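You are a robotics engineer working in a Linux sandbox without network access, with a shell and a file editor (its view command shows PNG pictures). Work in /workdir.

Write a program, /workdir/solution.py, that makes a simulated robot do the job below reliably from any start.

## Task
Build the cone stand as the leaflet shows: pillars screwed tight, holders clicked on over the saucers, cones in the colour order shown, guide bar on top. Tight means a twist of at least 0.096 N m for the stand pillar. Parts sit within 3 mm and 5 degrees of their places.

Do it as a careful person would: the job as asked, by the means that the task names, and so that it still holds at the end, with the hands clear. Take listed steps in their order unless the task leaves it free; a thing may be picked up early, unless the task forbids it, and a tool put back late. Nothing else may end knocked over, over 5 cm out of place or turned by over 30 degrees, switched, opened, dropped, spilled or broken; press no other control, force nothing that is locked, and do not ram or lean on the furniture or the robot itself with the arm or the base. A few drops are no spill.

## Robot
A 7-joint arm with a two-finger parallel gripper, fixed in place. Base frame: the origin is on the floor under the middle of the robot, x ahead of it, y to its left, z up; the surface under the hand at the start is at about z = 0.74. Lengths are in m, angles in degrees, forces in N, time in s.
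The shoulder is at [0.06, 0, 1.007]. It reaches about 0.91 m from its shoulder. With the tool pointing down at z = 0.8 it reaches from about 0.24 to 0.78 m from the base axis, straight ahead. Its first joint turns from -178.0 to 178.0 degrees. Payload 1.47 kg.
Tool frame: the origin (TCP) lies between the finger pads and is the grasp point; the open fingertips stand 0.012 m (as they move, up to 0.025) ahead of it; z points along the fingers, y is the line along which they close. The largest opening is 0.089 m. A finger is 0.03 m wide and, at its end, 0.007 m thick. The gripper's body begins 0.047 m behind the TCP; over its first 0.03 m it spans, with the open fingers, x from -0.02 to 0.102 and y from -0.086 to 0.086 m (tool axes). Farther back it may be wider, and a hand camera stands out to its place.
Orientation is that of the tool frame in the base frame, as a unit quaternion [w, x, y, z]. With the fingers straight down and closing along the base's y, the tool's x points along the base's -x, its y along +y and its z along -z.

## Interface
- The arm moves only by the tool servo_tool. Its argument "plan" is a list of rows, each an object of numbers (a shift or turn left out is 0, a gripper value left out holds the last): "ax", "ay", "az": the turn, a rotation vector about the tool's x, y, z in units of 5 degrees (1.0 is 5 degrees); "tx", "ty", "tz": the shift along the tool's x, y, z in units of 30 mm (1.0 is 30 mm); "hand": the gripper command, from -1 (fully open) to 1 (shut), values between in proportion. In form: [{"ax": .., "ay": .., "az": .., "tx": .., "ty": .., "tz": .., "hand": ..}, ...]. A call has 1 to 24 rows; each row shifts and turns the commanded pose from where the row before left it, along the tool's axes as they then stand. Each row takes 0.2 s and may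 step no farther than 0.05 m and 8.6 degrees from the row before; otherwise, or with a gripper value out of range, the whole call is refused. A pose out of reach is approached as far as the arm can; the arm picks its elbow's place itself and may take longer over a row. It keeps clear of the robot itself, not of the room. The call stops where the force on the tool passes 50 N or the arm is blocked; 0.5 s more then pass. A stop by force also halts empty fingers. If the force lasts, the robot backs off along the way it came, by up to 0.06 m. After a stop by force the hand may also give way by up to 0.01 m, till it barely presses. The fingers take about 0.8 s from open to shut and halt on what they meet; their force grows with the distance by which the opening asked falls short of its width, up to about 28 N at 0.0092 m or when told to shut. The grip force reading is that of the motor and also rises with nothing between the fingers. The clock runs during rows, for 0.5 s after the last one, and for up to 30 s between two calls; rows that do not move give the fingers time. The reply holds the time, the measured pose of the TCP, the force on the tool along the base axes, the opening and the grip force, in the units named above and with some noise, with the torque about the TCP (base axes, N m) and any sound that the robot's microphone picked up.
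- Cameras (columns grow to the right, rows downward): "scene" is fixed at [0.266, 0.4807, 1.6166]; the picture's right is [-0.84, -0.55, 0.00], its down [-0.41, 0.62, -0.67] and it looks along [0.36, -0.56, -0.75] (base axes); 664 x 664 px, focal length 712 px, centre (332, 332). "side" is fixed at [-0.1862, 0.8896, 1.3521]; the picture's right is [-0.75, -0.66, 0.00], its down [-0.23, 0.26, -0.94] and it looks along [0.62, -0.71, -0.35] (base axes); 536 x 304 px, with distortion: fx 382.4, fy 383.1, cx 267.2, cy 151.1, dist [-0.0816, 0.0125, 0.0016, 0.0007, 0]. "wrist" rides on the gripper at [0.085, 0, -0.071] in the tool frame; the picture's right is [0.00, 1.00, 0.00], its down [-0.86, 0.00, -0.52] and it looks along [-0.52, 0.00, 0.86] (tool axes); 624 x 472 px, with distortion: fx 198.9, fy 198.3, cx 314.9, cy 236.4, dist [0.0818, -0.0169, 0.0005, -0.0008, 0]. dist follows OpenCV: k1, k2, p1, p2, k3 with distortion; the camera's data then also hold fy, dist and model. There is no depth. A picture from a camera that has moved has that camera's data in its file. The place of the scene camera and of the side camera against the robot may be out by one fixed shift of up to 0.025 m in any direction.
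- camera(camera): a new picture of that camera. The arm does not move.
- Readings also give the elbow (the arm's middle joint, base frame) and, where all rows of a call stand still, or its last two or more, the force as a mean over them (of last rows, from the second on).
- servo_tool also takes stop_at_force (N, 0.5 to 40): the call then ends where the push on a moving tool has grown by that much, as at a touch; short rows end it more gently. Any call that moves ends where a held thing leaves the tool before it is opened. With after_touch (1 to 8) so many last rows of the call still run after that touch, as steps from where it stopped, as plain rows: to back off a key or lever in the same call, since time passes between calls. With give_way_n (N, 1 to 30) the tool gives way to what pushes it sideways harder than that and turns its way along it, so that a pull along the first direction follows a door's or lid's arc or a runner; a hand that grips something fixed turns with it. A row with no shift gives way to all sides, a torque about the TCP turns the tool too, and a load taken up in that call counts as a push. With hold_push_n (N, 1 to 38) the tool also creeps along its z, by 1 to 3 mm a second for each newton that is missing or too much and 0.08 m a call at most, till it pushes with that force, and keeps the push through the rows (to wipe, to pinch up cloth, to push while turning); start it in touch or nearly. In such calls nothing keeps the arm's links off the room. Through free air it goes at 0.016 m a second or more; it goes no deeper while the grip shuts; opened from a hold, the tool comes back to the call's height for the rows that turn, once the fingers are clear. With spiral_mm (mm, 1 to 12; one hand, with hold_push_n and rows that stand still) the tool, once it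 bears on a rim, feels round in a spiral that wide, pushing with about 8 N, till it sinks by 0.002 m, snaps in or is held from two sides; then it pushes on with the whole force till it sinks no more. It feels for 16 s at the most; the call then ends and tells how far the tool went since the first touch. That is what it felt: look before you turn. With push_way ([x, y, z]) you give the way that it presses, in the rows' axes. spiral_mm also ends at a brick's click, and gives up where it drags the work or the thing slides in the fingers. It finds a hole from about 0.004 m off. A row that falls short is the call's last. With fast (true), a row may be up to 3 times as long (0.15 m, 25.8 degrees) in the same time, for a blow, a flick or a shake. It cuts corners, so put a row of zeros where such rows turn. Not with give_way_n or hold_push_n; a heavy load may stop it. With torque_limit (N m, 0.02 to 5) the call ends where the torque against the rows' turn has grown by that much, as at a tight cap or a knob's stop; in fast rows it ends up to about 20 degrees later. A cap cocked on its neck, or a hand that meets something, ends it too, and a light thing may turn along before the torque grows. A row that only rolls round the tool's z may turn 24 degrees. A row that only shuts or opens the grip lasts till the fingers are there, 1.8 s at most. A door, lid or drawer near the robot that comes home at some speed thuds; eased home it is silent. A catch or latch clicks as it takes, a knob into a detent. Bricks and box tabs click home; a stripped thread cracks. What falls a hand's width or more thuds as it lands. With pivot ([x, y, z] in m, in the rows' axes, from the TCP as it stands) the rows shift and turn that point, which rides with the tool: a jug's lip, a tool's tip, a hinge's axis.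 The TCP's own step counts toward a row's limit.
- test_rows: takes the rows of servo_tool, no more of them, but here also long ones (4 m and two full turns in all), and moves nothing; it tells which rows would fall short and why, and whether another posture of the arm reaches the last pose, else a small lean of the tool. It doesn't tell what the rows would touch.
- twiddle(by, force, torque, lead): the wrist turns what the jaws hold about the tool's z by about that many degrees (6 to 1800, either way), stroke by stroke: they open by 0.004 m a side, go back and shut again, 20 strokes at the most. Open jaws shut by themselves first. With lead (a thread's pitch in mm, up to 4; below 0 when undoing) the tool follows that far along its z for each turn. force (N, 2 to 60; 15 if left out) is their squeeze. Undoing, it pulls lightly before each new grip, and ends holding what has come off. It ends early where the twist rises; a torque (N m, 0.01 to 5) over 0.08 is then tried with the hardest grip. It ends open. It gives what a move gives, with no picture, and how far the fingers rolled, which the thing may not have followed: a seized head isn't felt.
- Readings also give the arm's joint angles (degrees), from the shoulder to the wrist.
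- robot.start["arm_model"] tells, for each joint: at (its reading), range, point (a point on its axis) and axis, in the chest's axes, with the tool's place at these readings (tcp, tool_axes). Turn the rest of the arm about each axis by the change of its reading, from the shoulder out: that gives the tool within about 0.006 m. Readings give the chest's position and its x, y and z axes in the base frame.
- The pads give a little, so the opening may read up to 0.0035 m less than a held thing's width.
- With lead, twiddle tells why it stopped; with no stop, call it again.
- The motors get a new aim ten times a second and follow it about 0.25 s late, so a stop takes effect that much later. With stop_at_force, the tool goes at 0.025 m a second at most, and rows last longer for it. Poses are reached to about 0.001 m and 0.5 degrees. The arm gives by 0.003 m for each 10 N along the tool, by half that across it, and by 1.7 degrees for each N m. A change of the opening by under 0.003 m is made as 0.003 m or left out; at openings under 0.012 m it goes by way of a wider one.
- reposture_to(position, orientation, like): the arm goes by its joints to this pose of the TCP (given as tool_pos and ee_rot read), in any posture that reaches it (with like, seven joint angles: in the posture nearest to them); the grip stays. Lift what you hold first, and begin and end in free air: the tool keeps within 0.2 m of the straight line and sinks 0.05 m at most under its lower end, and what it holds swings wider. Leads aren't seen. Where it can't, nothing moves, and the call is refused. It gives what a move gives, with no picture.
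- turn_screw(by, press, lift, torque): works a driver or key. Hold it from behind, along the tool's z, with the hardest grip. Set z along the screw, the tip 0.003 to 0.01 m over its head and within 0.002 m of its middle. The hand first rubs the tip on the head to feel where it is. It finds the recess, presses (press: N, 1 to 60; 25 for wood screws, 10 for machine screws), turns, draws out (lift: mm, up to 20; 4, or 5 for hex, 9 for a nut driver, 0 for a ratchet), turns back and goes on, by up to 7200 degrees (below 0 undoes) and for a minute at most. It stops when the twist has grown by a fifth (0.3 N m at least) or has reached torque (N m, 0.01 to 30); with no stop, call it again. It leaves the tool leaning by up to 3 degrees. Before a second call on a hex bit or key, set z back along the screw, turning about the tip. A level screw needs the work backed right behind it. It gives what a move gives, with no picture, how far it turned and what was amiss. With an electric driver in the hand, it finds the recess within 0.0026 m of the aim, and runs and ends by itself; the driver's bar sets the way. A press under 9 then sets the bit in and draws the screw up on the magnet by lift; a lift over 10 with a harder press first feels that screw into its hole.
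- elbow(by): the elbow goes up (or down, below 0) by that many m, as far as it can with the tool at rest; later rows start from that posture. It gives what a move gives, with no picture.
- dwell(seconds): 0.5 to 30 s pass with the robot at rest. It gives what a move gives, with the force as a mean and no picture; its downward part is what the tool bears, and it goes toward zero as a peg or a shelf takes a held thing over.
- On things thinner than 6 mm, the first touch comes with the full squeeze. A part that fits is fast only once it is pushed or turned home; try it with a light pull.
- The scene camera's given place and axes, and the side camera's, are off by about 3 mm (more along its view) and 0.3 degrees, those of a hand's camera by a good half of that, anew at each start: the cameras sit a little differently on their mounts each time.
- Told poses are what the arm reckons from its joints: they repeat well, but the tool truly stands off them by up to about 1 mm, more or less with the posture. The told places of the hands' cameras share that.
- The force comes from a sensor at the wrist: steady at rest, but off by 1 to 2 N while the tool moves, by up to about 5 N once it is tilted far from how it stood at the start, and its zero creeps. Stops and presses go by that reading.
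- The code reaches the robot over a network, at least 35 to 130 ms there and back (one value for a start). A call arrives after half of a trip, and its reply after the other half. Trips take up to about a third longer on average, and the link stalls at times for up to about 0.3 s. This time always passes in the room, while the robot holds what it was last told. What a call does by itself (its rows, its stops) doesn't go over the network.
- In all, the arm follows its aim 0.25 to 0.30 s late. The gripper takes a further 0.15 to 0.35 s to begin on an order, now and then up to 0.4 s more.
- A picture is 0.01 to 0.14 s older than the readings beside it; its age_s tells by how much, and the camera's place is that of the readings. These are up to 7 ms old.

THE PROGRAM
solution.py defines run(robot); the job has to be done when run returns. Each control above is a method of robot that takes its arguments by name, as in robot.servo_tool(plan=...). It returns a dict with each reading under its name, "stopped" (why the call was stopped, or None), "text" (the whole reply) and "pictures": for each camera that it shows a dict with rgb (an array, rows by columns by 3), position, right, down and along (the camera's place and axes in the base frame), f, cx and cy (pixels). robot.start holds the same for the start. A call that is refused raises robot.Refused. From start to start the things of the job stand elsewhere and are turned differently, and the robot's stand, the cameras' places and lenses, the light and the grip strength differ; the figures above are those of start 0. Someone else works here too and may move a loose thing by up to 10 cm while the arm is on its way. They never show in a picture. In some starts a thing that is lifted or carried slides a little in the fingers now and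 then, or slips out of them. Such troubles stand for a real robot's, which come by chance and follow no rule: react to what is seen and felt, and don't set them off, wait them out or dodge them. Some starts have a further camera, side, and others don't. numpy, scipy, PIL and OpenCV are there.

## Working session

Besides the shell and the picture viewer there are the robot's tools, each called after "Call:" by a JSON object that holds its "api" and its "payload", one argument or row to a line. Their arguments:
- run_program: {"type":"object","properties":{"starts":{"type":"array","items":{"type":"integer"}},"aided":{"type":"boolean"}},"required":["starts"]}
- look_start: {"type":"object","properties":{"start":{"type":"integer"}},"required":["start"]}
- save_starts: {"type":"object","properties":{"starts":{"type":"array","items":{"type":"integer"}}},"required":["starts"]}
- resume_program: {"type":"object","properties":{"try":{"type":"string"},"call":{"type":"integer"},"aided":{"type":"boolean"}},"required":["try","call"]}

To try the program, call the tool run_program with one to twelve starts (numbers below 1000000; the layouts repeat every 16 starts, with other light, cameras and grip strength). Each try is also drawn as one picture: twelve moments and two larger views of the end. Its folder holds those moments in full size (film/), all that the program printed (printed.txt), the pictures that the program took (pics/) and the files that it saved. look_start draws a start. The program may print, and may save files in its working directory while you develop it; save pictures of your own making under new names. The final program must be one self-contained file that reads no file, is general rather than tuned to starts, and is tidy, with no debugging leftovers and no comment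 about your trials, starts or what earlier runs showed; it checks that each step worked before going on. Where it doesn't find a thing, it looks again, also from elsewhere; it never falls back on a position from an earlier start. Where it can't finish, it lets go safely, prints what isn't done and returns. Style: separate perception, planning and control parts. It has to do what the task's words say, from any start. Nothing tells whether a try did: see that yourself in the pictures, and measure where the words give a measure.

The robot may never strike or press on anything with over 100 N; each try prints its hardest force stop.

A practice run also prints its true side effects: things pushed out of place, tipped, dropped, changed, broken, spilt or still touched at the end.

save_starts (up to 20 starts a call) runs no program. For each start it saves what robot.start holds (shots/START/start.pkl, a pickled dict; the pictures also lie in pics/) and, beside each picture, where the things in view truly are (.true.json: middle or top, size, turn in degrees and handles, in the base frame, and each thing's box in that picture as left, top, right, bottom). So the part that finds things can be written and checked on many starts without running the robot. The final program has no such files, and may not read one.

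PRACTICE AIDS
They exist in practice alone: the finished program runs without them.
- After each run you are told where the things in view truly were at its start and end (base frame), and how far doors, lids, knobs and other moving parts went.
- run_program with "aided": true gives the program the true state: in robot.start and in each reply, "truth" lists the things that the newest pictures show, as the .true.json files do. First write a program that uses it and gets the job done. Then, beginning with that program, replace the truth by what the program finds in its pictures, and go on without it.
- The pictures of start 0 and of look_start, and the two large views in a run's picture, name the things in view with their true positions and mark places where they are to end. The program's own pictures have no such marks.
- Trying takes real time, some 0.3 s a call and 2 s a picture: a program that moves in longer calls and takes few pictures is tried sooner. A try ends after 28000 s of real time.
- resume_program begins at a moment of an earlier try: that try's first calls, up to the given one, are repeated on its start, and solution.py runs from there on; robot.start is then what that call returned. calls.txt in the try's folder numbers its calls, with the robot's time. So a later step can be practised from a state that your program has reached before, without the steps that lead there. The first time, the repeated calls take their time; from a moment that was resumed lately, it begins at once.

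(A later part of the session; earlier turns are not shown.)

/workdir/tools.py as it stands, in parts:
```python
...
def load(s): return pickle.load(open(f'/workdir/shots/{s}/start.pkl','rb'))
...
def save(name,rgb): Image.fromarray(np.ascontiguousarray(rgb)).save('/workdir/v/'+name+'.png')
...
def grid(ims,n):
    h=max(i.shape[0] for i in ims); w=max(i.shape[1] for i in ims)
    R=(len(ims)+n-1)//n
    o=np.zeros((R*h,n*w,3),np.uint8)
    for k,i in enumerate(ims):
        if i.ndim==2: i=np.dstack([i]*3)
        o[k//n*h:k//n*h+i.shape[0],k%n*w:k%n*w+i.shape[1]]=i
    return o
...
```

```bash
cd /workdir; ls; cat tools.py; cat lib0.py; cat solution.py
```

```text
__pycache__
lib0.py
pics
runs
shots
solution.py
start0
tools.py
v
import numpy as np, cv2, pickle, json, glob, sys
from PIL import Image
def load(s): return pickle.load(open(f'/workdir/shots/{s}/start.pkl','rb'))
def truth(s,cam='scene'): return json.load(open(f'/workdir/shots/{s}/pics/000_{cam}.true.json'))['things']
def save(name,rgb): Image.fromarray(np.ascontiguousarray(rgb)).save('/workdir/v/'+name+'.png')
def zoom(rgb,x0,y0,x1,y1,k): return cv2.resize(rgb[y0:y1,x0:x1],None,fx=k,fy=k,interpolation=cv2.INTER_CUBIC)
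def grid(ims,n):
    h=max(i.shape[0] for i in ims); w=max(i.shape[1] for i in ims)
    R=(len(ims)+n-1)//n
    o=np.zeros((R*h,n*w,3),np.uint8)
    for k,i in enumerate(ims):
        if i.ndim==2: i=np.dstack([i]*3)
        o[k//n*h:k//n*h+i.shape[0],k%n*w:k%n*w+i.shape[1]]=i
    return o
from scipy.spatial.transform import Rotation as Rot
def qmat(q): return Rot.from_quat([q[1],q[2],q[3],q[0]]).as_matrix()
class Cam:
    def __init__(s,p):
        s.rgb=p['rgb']; s.o=np.array(p['position'],float); s.R=np.array([p['right'],p['down'],p['along']],float)
        s.K=np.array([[p['f'],0,p['cx']],[0,p.get('fy',p['f']),p['cy']],[0,0,1]]); s.d=np.array(p.get('dist',[0]*5),float)
    def proj(s,P):
        q=(np.reshape(P,(-1,3))-s.o)@s.R.T
        return cv2.projectPoints(q,np.zeros(3),np.zeros(3),s.K,s.d)[0].reshape(-1,2)
    def ray(s,uv):
        n=cv2.undistortPoints(np.reshape(uv,(-1,1,2)).astype(float),s.K,s.d).reshape(-1,2)
        return np.c_[n,np.ones(len(n))]@s.R
    def hit(s,uv,z):
        r=s.ray(uv); return s.o+r*((z-s.o[2])/r[:,2])[:,None]
    def plane(s,o,ex,ey,x0,x1,y0,y1,res,ticks=0.01):
        X,Y=np.meshgrid(np.arange(x0,x1,res),np.arange(y0,y1,res))
        P=np.array(o)+X[...,None]*np.array(ex)+Y[...,None]*np.array(ey)
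        uv=s.proj(P).reshape(*X.shape,2).astype(np.float32)
        im=cv2.remap(s.rgb,uv[...,0],uv[...,1],cv2.INTER_CUBIC)
        if ticks:
            for x in np.arange(np.ceil(x0/ticks),x1/ticks):
                for y in np.arange(np.ceil(y0/ticks),y1/ticks):
                    big=(x%5==0 and y%5==0)
                    cv2.circle(im,(int(round((x*ticks-x0)/res)),int(round((y*ticks-y0)/res))),3 if x==0 and y==0 else 2 if big else 1,(255,0,0) if big else (0,255,255),-1)
        return im
def pk(run,n,cam=None):
    o=pickle.load(open(glob.glob(f'/workdir/runs/{run:03d}_*/p{n:02d}.pkl')[0],'rb'))
    c=Cam(list(o['pictures'].values())[0]); c.tp=np.array(o['tool_pos']); c.tR=qmat(o['ee_rot']); c.truth=o.get('truth'); return c
import numpy as np, time, pickle
from scipy.spatial.transform import Rotation as Rot
def qmat(q): return Rot.from_quat([q[1],q[2],q[3],q[0]]).as_matrix()
def mquat(R):
    q=Rot.from_matrix(R).as_quat(); return [float(q[3]),float(q[0]),float(q[1]),float(q[2])]
def rz(d): return Rot.from_euler('z',d,degrees=True).as_matrix()
def ry(d): return Rot.from_euler('y',d,degrees=True).as_matrix()
def rx(d): return Rot.from_euler('x',d,degrees=True).as_matrix()
def down(yaw,tilt=0): return rz(yaw)@rx(180)@ry(tilt)   # tool x heading yaw; tilt>0: z leans toward tool x
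class A:
    def __init__(s,robot):
        s.r=robot; s.n=0; s.take(robot.start); s.hand=-1
    def take(s,o):
        s.o=o; s.p=np.array(o['tool_pos']); s.R=qmat(o['ee_rot']); return o
    def say(s,tag=''):
        o=s.o; print(tag,'t',o['clock'],'p',o['tool_pos'],'F',o['force'],'T',o['wrist_torque'],'w',o['width'],o['grasp_force'],'q',o['joint angles'],o['stopped'])
    def rows(s,p,R,step=0.04,ang=7.5,n=None):
        rv=Rot.from_matrix(s.R.T@R).as_rotvec(); d=p-s.p
        n=n or int(max(1,np.ceil(np.linalg.norm(d)/step),np.ceil(np.degrees(np.linalg.norm(rv))/ang)))
        out=[]
        for i in range(n):
            Ri=s.R@Rot.from_rotvec(rv*i/n).as_matrix()
            t=Ri.T@d/n/0.03; a=np.degrees(rv)/n/5
            out.append(dict(tx=t[0],ty=t[1],tz=t[2],ax=a[0],ay=a[1],az=a[2]))
        return [{k:float(v) for k,v in r.items()} for r in out]
    def go(s,p,R=None,step=0.04,ang=7.5,**k):
        p=np.array(p,float); R=s.R if R is None else R
        rows=s.rows(p,R,step,ang)
        while rows:
            s.take(s.r.servo_tool(plan=rows[:24],**k)); rows=rows[24:]
            if s.o['stopped']: break
        e=s.p-p; print('  go err mm',(e*1000).round(1),'deg',np.degrees(Rot.from_matrix(s.R@R.T).as_rotvec()).round(2),s.o['stopped'])
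        return s.o
    def grip(s,h,n=1):
        return s.take(s.r.servo_tool(plan=[dict(hand=h)]+[{}]*(n-1)))
    def rep(s,p,R,like=None):
        k=dict(like=list(like)) if like is not None else {}
        return s.take(s.r.reposture_to(position=[float(x) for x in p],orientation=mquat(R),**k))
    def pic(s,cam='wrist',name=None):
        o=s.r.camera(camera=cam); 
        pickle.dump(dict(o,tool_pos=s.o['tool_pos'],ee_rot=s.o['ee_rot']),open(name or 'p%02d.pkl'%s.n,'wb')); s.n+=1
        return o
def tr(o,name): return [t for t in o['truth'] if t['name']==name]
def short(o): return ' | '.join(l for l in o['text'].split('\n') if not l.startswith(('chest','elbow','joints allow','ee_rot')))
def tt(o,name): print('   truth',name,[(t['centre'],t['yaw'],t['tilt']) for t in tr(o,name)])
def H(w): return 1-2*w/0.089
Z=lambda z: np.array([0,0,z])
def st(o): 
    print(o['clock'],o['tool_pos'],o['force'],o['wrist_torque'],o['width'],[l[:90] for l in o['text'].split('\n') if not l.startswith(('clock','tool_pos','ee_rot','force','mean','wrist','width','grasp','joint','elbow','chest'))])
import sys; sys.path.insert(0,'/workdir')
from lib0 import *
def run(robot):
    a=A(robot)
    def snap():
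        o=robot.camera(camera='wrist')
        pickle.dump(dict(o,tool_pos=a.o['tool_pos'],ee_rot=a.o['ee_rot'],width=a.o['width']),open('p%02d.pkl'%a.n,'wb')); a.n+=1
    def pol(r,az,z): return np.array([0.06,0,z])+rz(az)@[r,0,0]
    a.rep(pol(0.40,-35,1.02),down(-35,25),like=[-35,-10,0,110,0,50,0]); snap()
    for r,az,l in ((0.40,0,25),(0.40,35,25),(0.66,35,18),(0.66,0,18),(0.66,-35,18)):
        a.go(pol(r,az,1.02 if r<0.5 else 1.0),down(az,l)); snap()
    b=np.array(tr(robot.start,'cone stand base')[0]['centre']); b[2]=1.0
    for h,l in ((-90,10),(0,10),(90,10)):
        a.go(b-rz(h)@[0.02,0,0],down(h,l)); snap()
    a.go([0.45,0,1.0],down(0,0)); a.grip(1); snap()
```

View /workdir/start0/pics/000_scene.png

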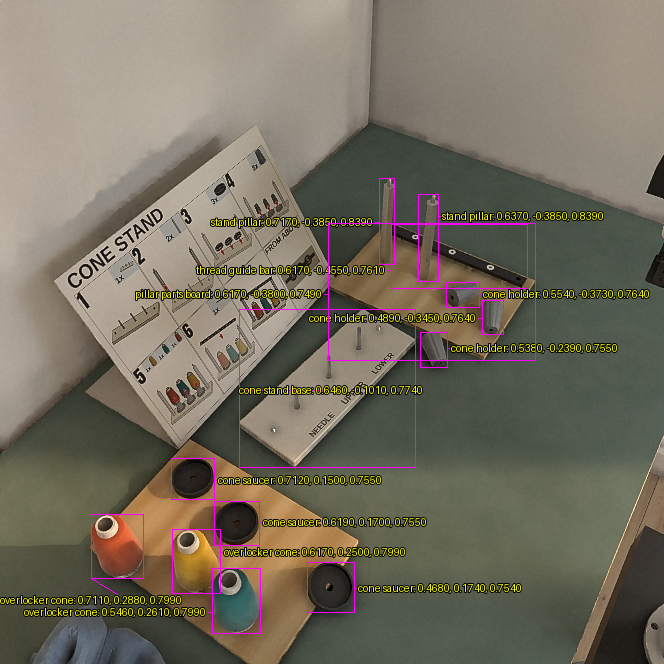

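```bash
cd /workdir; cat >> tools.py <<'EOF'
def ds(s,n,run=None):
    f=sorted(glob.glob(f'/workdir/runs/{"01[6-7]" if run is None else "%03d"%run}_start{s}/p{n:02d}.pkl'))[0]
    return pickle.load(open(f,'rb'))
EOF
python -c "
from tools import *
save('a',grid([ds(2,n)['pictures']['wrist']['rgb'] for n in range(9)],3))
for t in ds(2,4)['truth']: print(t)
"
```

```text
{'name': 'cone stand base', 'centre': [0.55, 0.01, 0.774], 'size': [0.3, 0.11, 0.068], 'yaw': 8.0, 'tilt': 0, 'foot_top_z': [0.74, 0.808]}
{'name': 'cone saucer', 'centre': [0.509, 0.16, 0.755], 'size': [0.058, 0.058, 0.012], 'yaw': -123.0, 'tilt': 0, 'foot_top_z': [0.749, 0.761]}
{'name': 'overlocker cone', 'centre': [0.773, 0.396, 0.763], 'size': [0.055, 0.055, 0.1], 'yaw': 115.0, 'tilt': 96, 'foot_top_z': [0.726, 0.8]}
{'name': 'cone saucer', 'centre': [0.603, 0.211, 0.755], 'size': [0.058, 0.058, 0.012], 'yaw': -102.0, 'tilt': 0, 'foot_top_z': [0.749, 0.761]}
{'name': 'overlocker cone', 'centre': [0.514, 0.333, 0.799], 'size': [0.055, 0.055, 0.1], 'yaw': 38.0, 'tilt': 0, 'foot_top_z': [0.749, 0.849]}
{'name': 'cone saucer', 'centre': [0.694, 0.191, 0.755], 'size': [0.058, 0.058, 0.012], 'yaw': 91.0, 'tilt': 0, 'foot_top_z': [0.749, 0.761]}
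{'name': 'overlocker cone', 'centre': [0.608, 0.336, 0.799], 'size': [0.055, 0.055, 0.1], 'yaw': 41.0, 'tilt': 0, 'foot_top_z': [0.749, 0.849]}
{'name': 'thread guide bar', 'centre': [0.617, -0.405, 0.761], 'size': [0.28, 0.02, 0.008], 'yaw': 0.0, 'tilt': 0, 'foot_top_z': [0.757, 0.765]}
{'name': 'stand pillar', 'centre': [0.637, -0.335, 0.839], 'size': [0.017, 0.02, 0.18], 'yaw': 90.0, 'tilt': 0, 'foot_top_z': [0.749, 0.929]}
{'name': 'stand pillar', 'centre': [0.717, -0.335, 0.839], 'size': [0.017, 0.02, 0.18], 'yaw': 90.0, 'tilt': 0, 'foot_top_z': [0.749, 0.929]}
{'name': 'cone holder', 'centre': [0.686, -0.174, 0.755], 'size': [0.035, 0.035, 0.05], 'yaw': 92.0, 'tilt': 96, 'foot_top_z': [0.728, 0.782]}
{'name': 'cone holder', 'centre': [0.519, -0.351, 0.764], 'size': [0.035, 0.035, 0.05], 'yaw': -143.0, 'tilt': 96, 'foot_top_z': [0.737, 0.791]}
{'name': 'cone holder', 'centre': [0.655, -0.292, 0.764], 'size': [0.035, 0.035, 0.05], 'yaw': -98.0, 'tilt': 96, 'foot_top_z': [0.742, 0.786]}
{'name': 'cone stand leaflet', 'centre': [0.862, -0.04, 0.873], 'size': [0.42, 0.193, 0.265], 'yaw': -90.0, 'tilt': 0, 'foot_top_z': [0.74, 1.005]}
{'name': 'cone parts board', 'centre': [0.598, 0.239, 0.744], 'size': [0.2, 0.29, 0.009], 'yaw': -89.0, 'tilt': 0, 'foot_top_z': [0.74, 0.749]}
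{'name': 'pillar parts board', 'centre': [0.617, -0.33, 0.749], 'size': [0.21, 0.3, 0.018], 'yaw': -90.0, 'tilt': 0, 'foot_top_z': [0.74, 0.758]}
```

View /workdir/v/a.png

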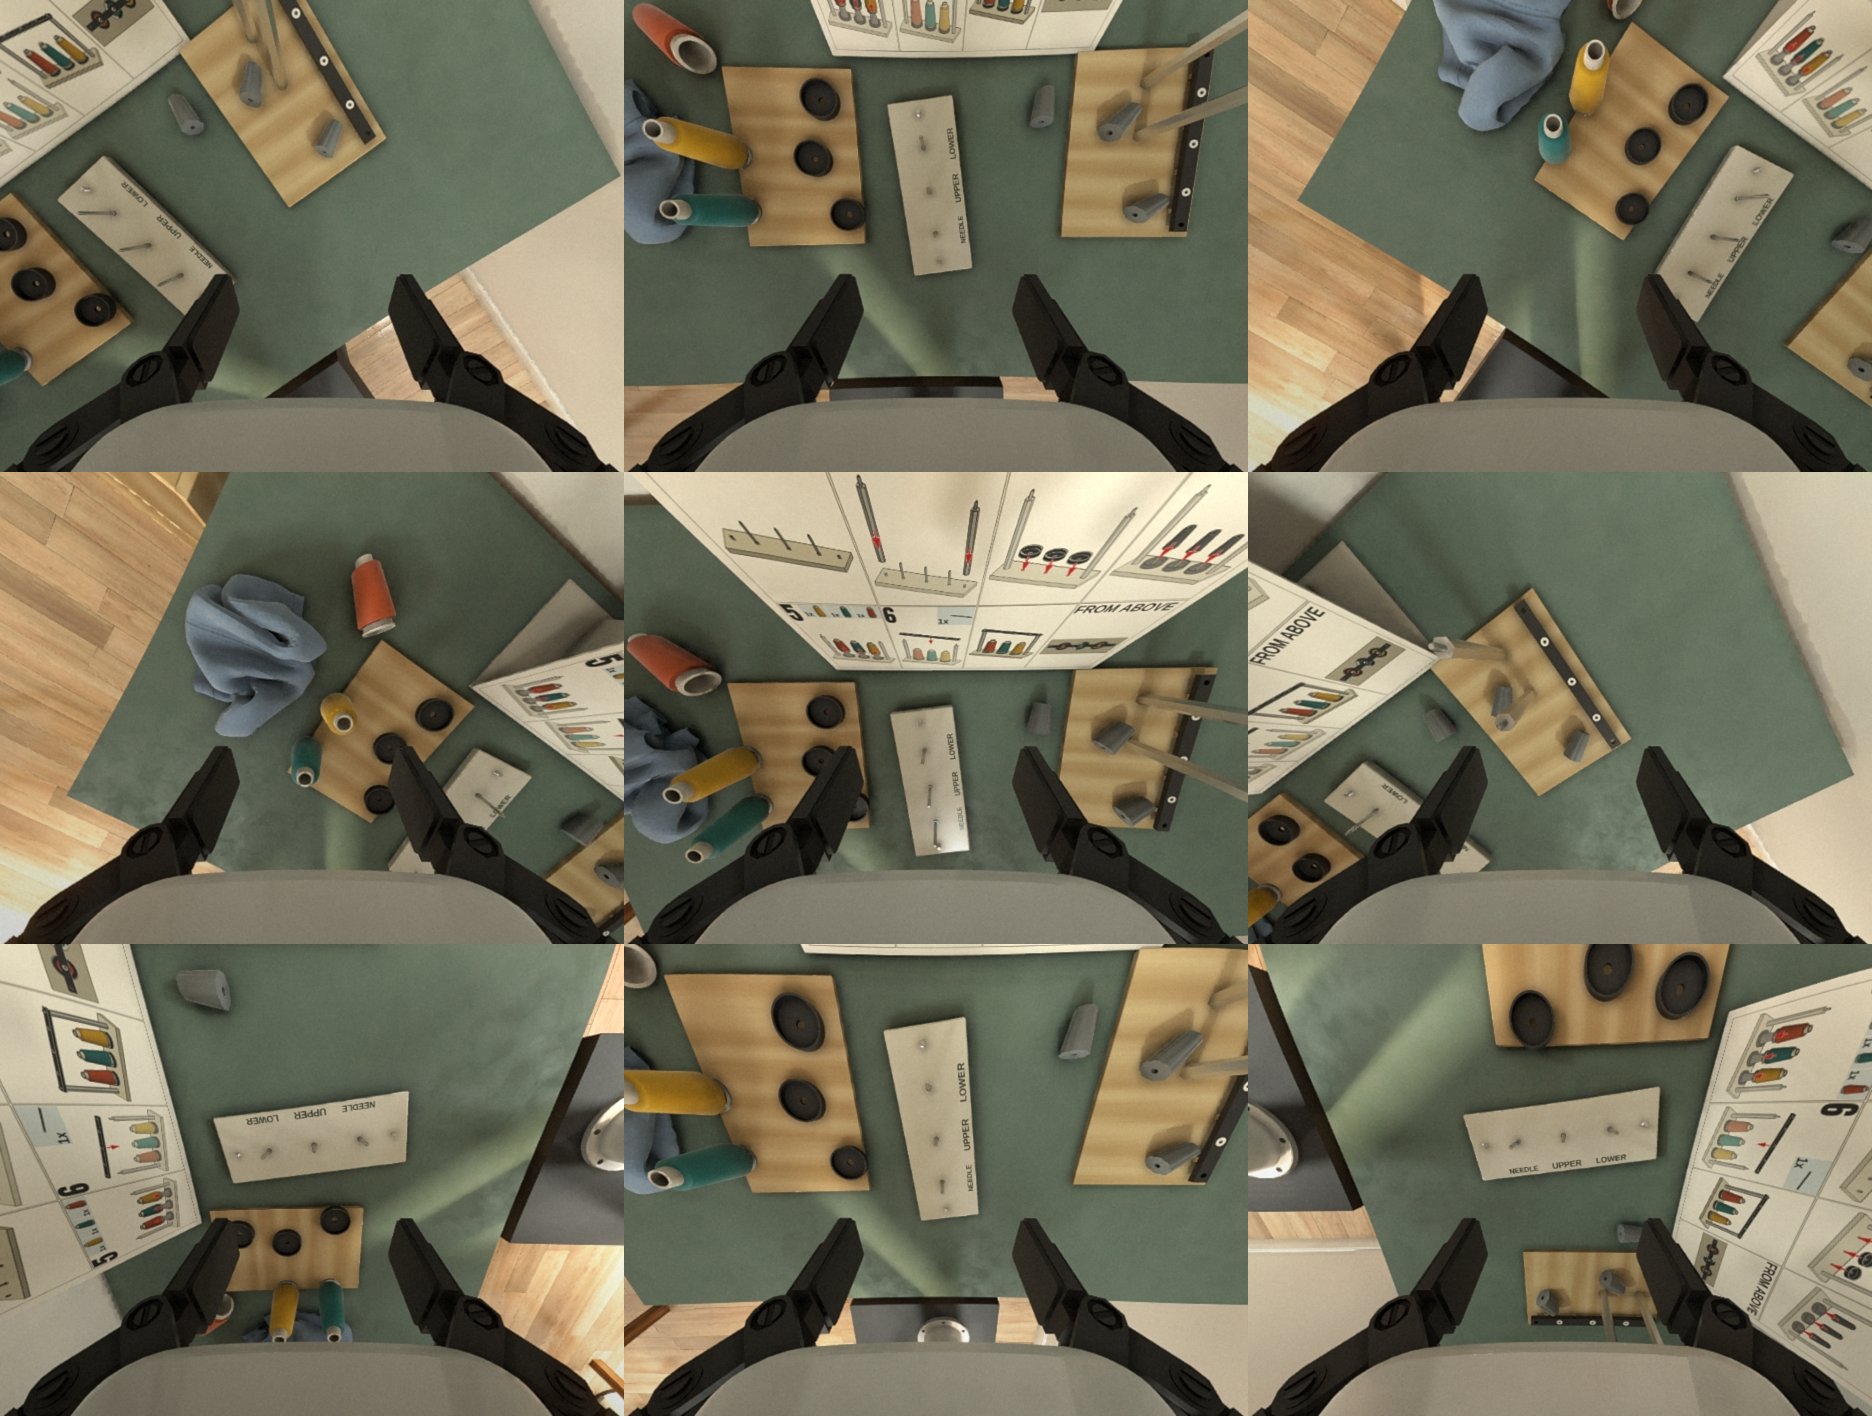

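Call:
{"api": "run_program", "payload": {
  "starts": [12,13,14,15],
  "aided": true
}}

```text
start 12: the program ran to its end; ended at 33 s after 21 calls; force stops 0; side effects: none; picture: runs/017_start12/film.png
truly, at the start (base frame, m): cone stand base middle [0.581, 0.082, 0.774], turned 168.0 degrees; cone saucer middle [0.489, 0.297, 0.755], turned -44.0 degrees; overlocker cone middle [0.728, 0.382, 0.799], turned -142.0 degrees; cone saucer middle [0.629, 0.292, 0.755], turned 121.0 degrees; overlocker cone middle [0.522, 0.4, 0.799], turned 90.0 degrees; cone saucer middle [0.712, 0.3, 0.755], turned 90.0 degrees; overlocker cone middle [0.617, 0.378, 0.799], turned -1.0 degrees; thread guide bar middle [0.617, -0.305, 0.761], turned 0.0 degrees; stand pillar middle [0.637, -0.235, 0.839], turned 90.0 degrees; stand pillar middle [0.717, -0.235, 0.839], turned 90.0 degrees; cone holder middle [0.628, -0.149, 0.764], turned -88.0 degrees; cone holder middle [0.704, -0.178, 0.764], turned 143.0 degrees; cone holder middle [0.543, -0.253, 0.764], turned -72.0 degrees
truly, at the end (base frame, m): cone stand base middle [0.581, 0.082, 0.774], turned 168.0 degrees; cone saucer middle [0.489, 0.297, 0.755], turned -44.0 degrees; overlocker cone middle [0.728, 0.382, 0.799], turned -142.0 degrees; cone saucer middle [0.629, 0.292, 0.755], turned 121.0 degrees; overlocker cone middle [0.522, 0.4, 0.799], turned 90.0 degrees; cone saucer middle [0.712, 0.3, 0.755], turned 90.0 degrees; overlocker cone middle [0.617, 0.378, 0.799], turned -1.0 degrees; thread guide bar middle [0.617, -0.305, 0.761], turned 0.0 degrees; stand pillar middle [0.637, -0.235, 0.839], turned 90.0 degrees; stand pillar middle [0.717, -0.235, 0.839], turned 90.0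 degrees; cone holder middle [0.628, -0.149, 0.764], turned -88.0 degrees; cone holder middle [0.704, -0.178, 0.764], turned 143.0 degrees; cone holder middle [0.543, -0.253, 0.764], turned -72.0 degrees; pillar parts board middle [0.617, -0.23, 0.749], turned -90.0 degrees; cone stand leaflet middle [0.862, 0.061, 0.873], turned -90.0 degrees
  go err mm [-0.4  0.8 -1.2] deg [-0.31 -0.07 -0.19] None
  go err mm [-0.4 -1.5  1. ] deg [0.07 0.07 0.07] None
  go err mm [0.6 1.1 0.7] deg [ 0.26 -0.15  0.16] None
  go err mm [-1.1  1.1  1.4] deg [-0.21 -0.3  -0.15] None
  go err mm [ 0.3 -0.6  1.1] deg [ 0.02  0.37 -0.14] None
  go err mm [-1.2 -1.7 -0.6] deg [-0.15 -0.2   0.51] None
  go err mm [-0.2  1.6 -0.4] deg [-0.09  0.13 -0.24] None
  go err mm [0.3 0.1 0.3] deg [-0.18 -0.1   0.24] None
  go err mm [-1.1 -0.2 -0.2] deg [ 0.11 -0.   -0.34] None

start 13: the program ran to its end; ended at 34 s after 21 calls; force stops 0; side effects: none; picture: runs/017_start13/film.png
truly, at the start (base frame, m): cone stand base middle [0.572, -0.081, 0.774], turned -18.0 degrees; cone saucer middle [0.482, 0.112, 0.755], turned 66.0 degrees; overlocker cone middle [0.825, 0.255, 0.763], turned 66.0 degrees; cone saucer middle [0.603, 0.108, 0.755], turned 179.0 degrees; overlocker cone middle [0.488, 0.277, 0.799], turned 104.0 degrees; cone saucer middle [0.683, 0.134, 0.755], turned -85.0 degrees; overlocker cone middle [0.597, 0.252, 0.799], turned -125.0 degrees; thread guide bar middle [0.617, -0.455, 0.761], turned 0.0 degrees; stand pillar middle [0.637, -0.385, 0.839], turned 90.0 degrees; stand pillar middle [0.717, -0.385, 0.839], turned 90.0 degrees; cone holder middle [0.666, -0.333, 0.764], turned -118.0 degrees; cone holder middle [0.513, -0.17, 0.755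], turned 136.0 degrees; cone holder middle [0.712, -0.224, 0.755], turned 40.0 degrees; cone parts board middle [0.608, 0.191, 0.744], turned -88.0 degrees; cone stand leaflet middle [0.862, -0.089, 0.873], turned -90.0 degrees
truly, at the end (base frame, m): cone stand base middle [0.572, -0.081, 0.774], turned -18.0 degrees; cone saucer middle [0.482, 0.112, 0.755], turned 66.0 degrees; overlocker cone middle [0.825, 0.255, 0.763], turned 66.0 degrees; cone saucer middle [0.603, 0.108, 0.755], turned 179.0 degrees; overlocker cone middle [0.488, 0.277, 0.799], turned 104.0 degrees; cone saucer middle [0.683, 0.134, 0.755], turned -85.0 degrees; overlocker cone middle [0.597, 0.252, 0.799], turned -125.0 degrees; thread guide bar middle [0.617, -0.455, 0.761], turned 0.0 degrees; stand pillar middle [0.637, -0.385, 0.839], turned 90.0 degrees; stand pillar middle [0.717, -0.385, 0.839], turned 90.0 degrees; cone holder middle [0.666, -0.333, 0.764], turned -118.0 degrees; cone holder middle [0.513, -0.17, 0.755], turned 136.0 degrees; cone holder middle [0.712, -0.224, 0.755], turned 40.0 degrees; cone parts board middle [0.608, 0.191, 0.744], turned -88.0 degrees
  go err mm [-1.7  1.2 -0.1] deg [-0.3  -0.07  0.29] None
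  go err mm [ 0.1 -0.2  1. ] deg [0.15 0.21 0.1 ] None
  go err mm [ 0.6 -1.9  1.2] deg [ 0.06 -0.2  -0.01] None
  go err mm [-1.4  2.1 -0.9] deg [0.11 0.17 0.02] None
  go err mm [-0.5 -1.1  0.5] deg [-0.3   0.1  -0.19] None
  go err mm [-0.6  0.1  1.1] deg [ 0.1  -0.34 -0.21] None
  go err mm [0.8 0.1 0.5] deg [-0.03  0.13  0.34] None
  go err mm [ 0.1 -0.4 -0.2] deg [-0.02 -0.07 -0.09] None
  go err mm [-0.9  0.  -0.3] deg [-0.23  0.11 -0.  ] None

start 14: the program ran to its end; ended at 33 s after 21 calls; force stops 0; side effects: none; picture: runs/017_start14/film.png
truly, at the start (base frame, m): cone stand base middle [0.556, -0.032, 0.774], turned 95.0 degrees; cone saucer middle [0.488, 0.199, 0.755], turned 17.0 degrees; overlocker cone middle [0.807, 0.403, 0.763], turned -36.0 degrees; cone saucer middle [0.578, 0.227, 0.755], turned 45.0 degrees; overlocker cone middle [0.474, 0.324, 0.799], turned -159.0 degrees; cone saucer middle [0.712, 0.2, 0.755], turned 90.0 degrees; overlocker cone middle [0.622, 0.326, 0.799], turned 2.0 degrees; thread guide bar middle [0.617, -0.405, 0.761], turned 0.0 degrees; stand pillar middle [0.637, -0.335, 0.839], turned 90.0 degrees; stand pillar middle [0.717, -0.335, 0.839], turned 90.0 degrees; cone holder middle [0.627, -0.278, 0.764], turned -93.0 degrees; cone holder middle [0.587, -0.344, 0.764], turned -78.0 degrees; cone holder middle [0.65, -0.18, 0.755], turned 140.0 degrees; cone parts board middle [0.617, 0.25, 0.744], turned -90.0 degrees; blue sample shorts middle [0.599, 0.493, 0.771], its own corners (two of the hem, then the upper outer ends) [[0.558, 0.453, 0.741], [0.685, 0.481, 0.742], [0.649, 0.531, 0.741], [0.514, 0.54, 0.741]], the middle of its top edge [0.603, 0.601, 0.744], 23%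 lying open
truly, at the end (base frame, m): cone stand base middle [0.556, -0.032, 0.774], turned 95.0 degrees; cone saucer middle [0.488, 0.199, 0.755], turned 17.0 degrees; overlocker cone middle [0.807, 0.403, 0.763], turned -36.0 degrees; cone saucer middle [0.578, 0.227, 0.755], turned 45.0 degrees; overlocker cone middle [0.474, 0.324, 0.799], turned -159.0 degrees; cone saucer middle [0.712, 0.2, 0.755], turned 90.0 degrees; overlocker cone middle [0.622, 0.326, 0.799], turned 2.0 degrees; thread guide bar middle [0.617, -0.405, 0.761], turned 0.0 degrees; stand pillar middle [0.637, -0.335, 0.839], turned 90.0 degrees; stand pillar middle [0.717, -0.335, 0.839], turned 90.0 degrees; cone holder middle [0.627, -0.278, 0.764], turned -93.0 degrees; cone holder middle [0.587, -0.344, 0.764], turned -78.0 degrees; cone holder middle [0.65, -0.18, 0.755], turned 140.0 degrees; cone parts board middle [0.617, 0.25, 0.744], turned -90.0 degrees; cone stand leaflet middle [0.862, -0.039, 0.873], turned -90.0 degrees; pillar parts board middle [0.617, -0.33, 0.749], turned -90.0 degrees
  go err mm [ 1.4 -0.4 -0.2] deg [-0.26  0.04 -0.41] None
  go err mm [-1.5 -0.   0.9] deg [ 0.03 -0.18  0.03] None
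  go err mm [ 0.1  0.3 -0.8] deg [0.06 0.16 0.02] None
  go err mm [ 0.5  1.7 -1.3] deg [-0.04  0.05  0.23] None
  go err mm [-1.3 -0.3 -1. ] deg [0.4  0.13 0.04] None
  go err mm [ 1.4 -0.3 -1.6] deg [-0.22 -0.18 -0.23] None
  go err mm [0.2 0.2 0.5] deg [-0.26  0.02  0.32] None
  go err mm [ 0.2 -0.8 -0.1] deg [ 0.3  -0.06 -0.25] None
  go err mm [ 0.3 -0.3  0.2] deg [-0.34  0.    0.  ] None

start 15: the program ran to its end; ended at 30 s after 21 calls; force stops 0; side effects: none; picture: runs/017_start15/film.png
truly, at the start (base frame, m): cone stand base middle [0.578, 0.061, 0.774], turned 8.0 degrees; cone saucer middle [0.485, 0.293, 0.755], turned 66.0 degrees; overlocker cone middle [0.755, 0.39, 0.799], turned 164.0 degrees; cone saucer middle [0.614, 0.292, 0.755], turned 91.0 degrees; overlocker cone middle [0.496, 0.388, 0.799], turned -138.0 degrees; cone saucer middle [0.709, 0.293, 0.755], turned 91.0 degrees; overlocker cone middle [0.653, 0.493, 0.768], turned 179.0 degrees; thread guide bar middle [0.617, -0.305, 0.761], turned 0.0 degrees; stand pillar middle [0.637, -0.235, 0.839], turned 90.0 degrees; stand pillar middle [0.717, -0.235, 0.839], turned 90.0 degrees; cone holder middle [0.566, -0.096, 0.755], turned 141.0 degrees; cone holder middle [0.577, -0.2, 0.764], turned -126.0 degrees; cone holder middle [0.526, -0.065, 0.755], turned -14.0 degrees; cone parts board middle [0.613, 0.342, 0.744], turned -89.0 degrees; blue sample shorts middle [0.602, 0.593, 0.767], its own corners (two of the hem, then the upper outer ends) [[0.558, 0.553, 0.741], [0.685, 0.582, 0.742], [0.65, 0.631, 0.741], [0.514, 0.64, 0.741]], the middle of its top edge [0.604, 0.701, 0.745], 24% lying open
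truly, at the end (base frame, m): cone stand base middle [0.578, 0.061, 0.774], turned 8.0 degrees; cone saucer middle [0.485, 0.293, 0.755], turned 66.0 degrees; overlocker cone middle [0.755, 0.39, 0.799], turned 164.0 degrees; cone saucer middle [0.614, 0.292, 0.755], turned 91.0 degrees; overlocker cone middle [0.496, 0.388, 0.799], turned -138.0 degrees; cone saucer middle [0.709, 0.293, 0.755], turned 91.0 degrees; overlocker cone middle [0.653, 0.493, 0.768], turned 179.0 degrees; thread guide bar middle [0.617, -0.305, 0.761], turned 0.0 degrees; stand pillar middle [0.637, -0.235, 0.839], turned 90.0 degrees; stand pillar middle [0.717, -0.235, 0.839], turned 90.0 degrees; cone holder middle [0.566, -0.096, 0.755], turned 141.0 degrees; cone holder middle [0.577, -0.2, 0.764], turned -126.0 degrees; cone holder middle [0.526, -0.065, 0.755], turned -14.0 degrees; pillar parts board middle [0.617, -0.23, 0.749], turned -90.0 degrees; cone stand leaflet middle [0.862, 0.06, 0.873], turned -90.0 degrees
  go err mm [ 0.5  0.9 -0.1] deg [-0.47 -0.07  0.01] None
  go err mm [0.3 1.  0.6] deg [ 0.21  0.26 -0.25] None
  go err mm [ 0.1 -0.9  0.9] deg [-0.14 -0.02  0.09] None
  go err mm [ 0.8  1.1 -0.3] deg [ 0.45 -0.06  0.07] None
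  go err mm [-0.  -0.8  1.3] deg [-0.18 -0.4   0.35] None
  go err mm [ 1.8  0.9 -1.3] deg [-0.06  0.3  -0.27] None
  go err mm [ 0.3 -0.4  1.1] deg [ 0.24 -0.21 -0.09] None
  go err mm [ 0.3  0.  -0.6] deg [-0.18  0.07  0.09] None
  go err mm [-1.2 -0.3  0.1] deg [ 0.   -0.11 -0.11] None
```

```bash
cd /workdir; python -c "
from tools import *
save('a',grid([ds(s,1)['pictures']['wrist']['rgb'][:300] for s in range(16) if s!=2],3))
"
```

```text
(no output)
```

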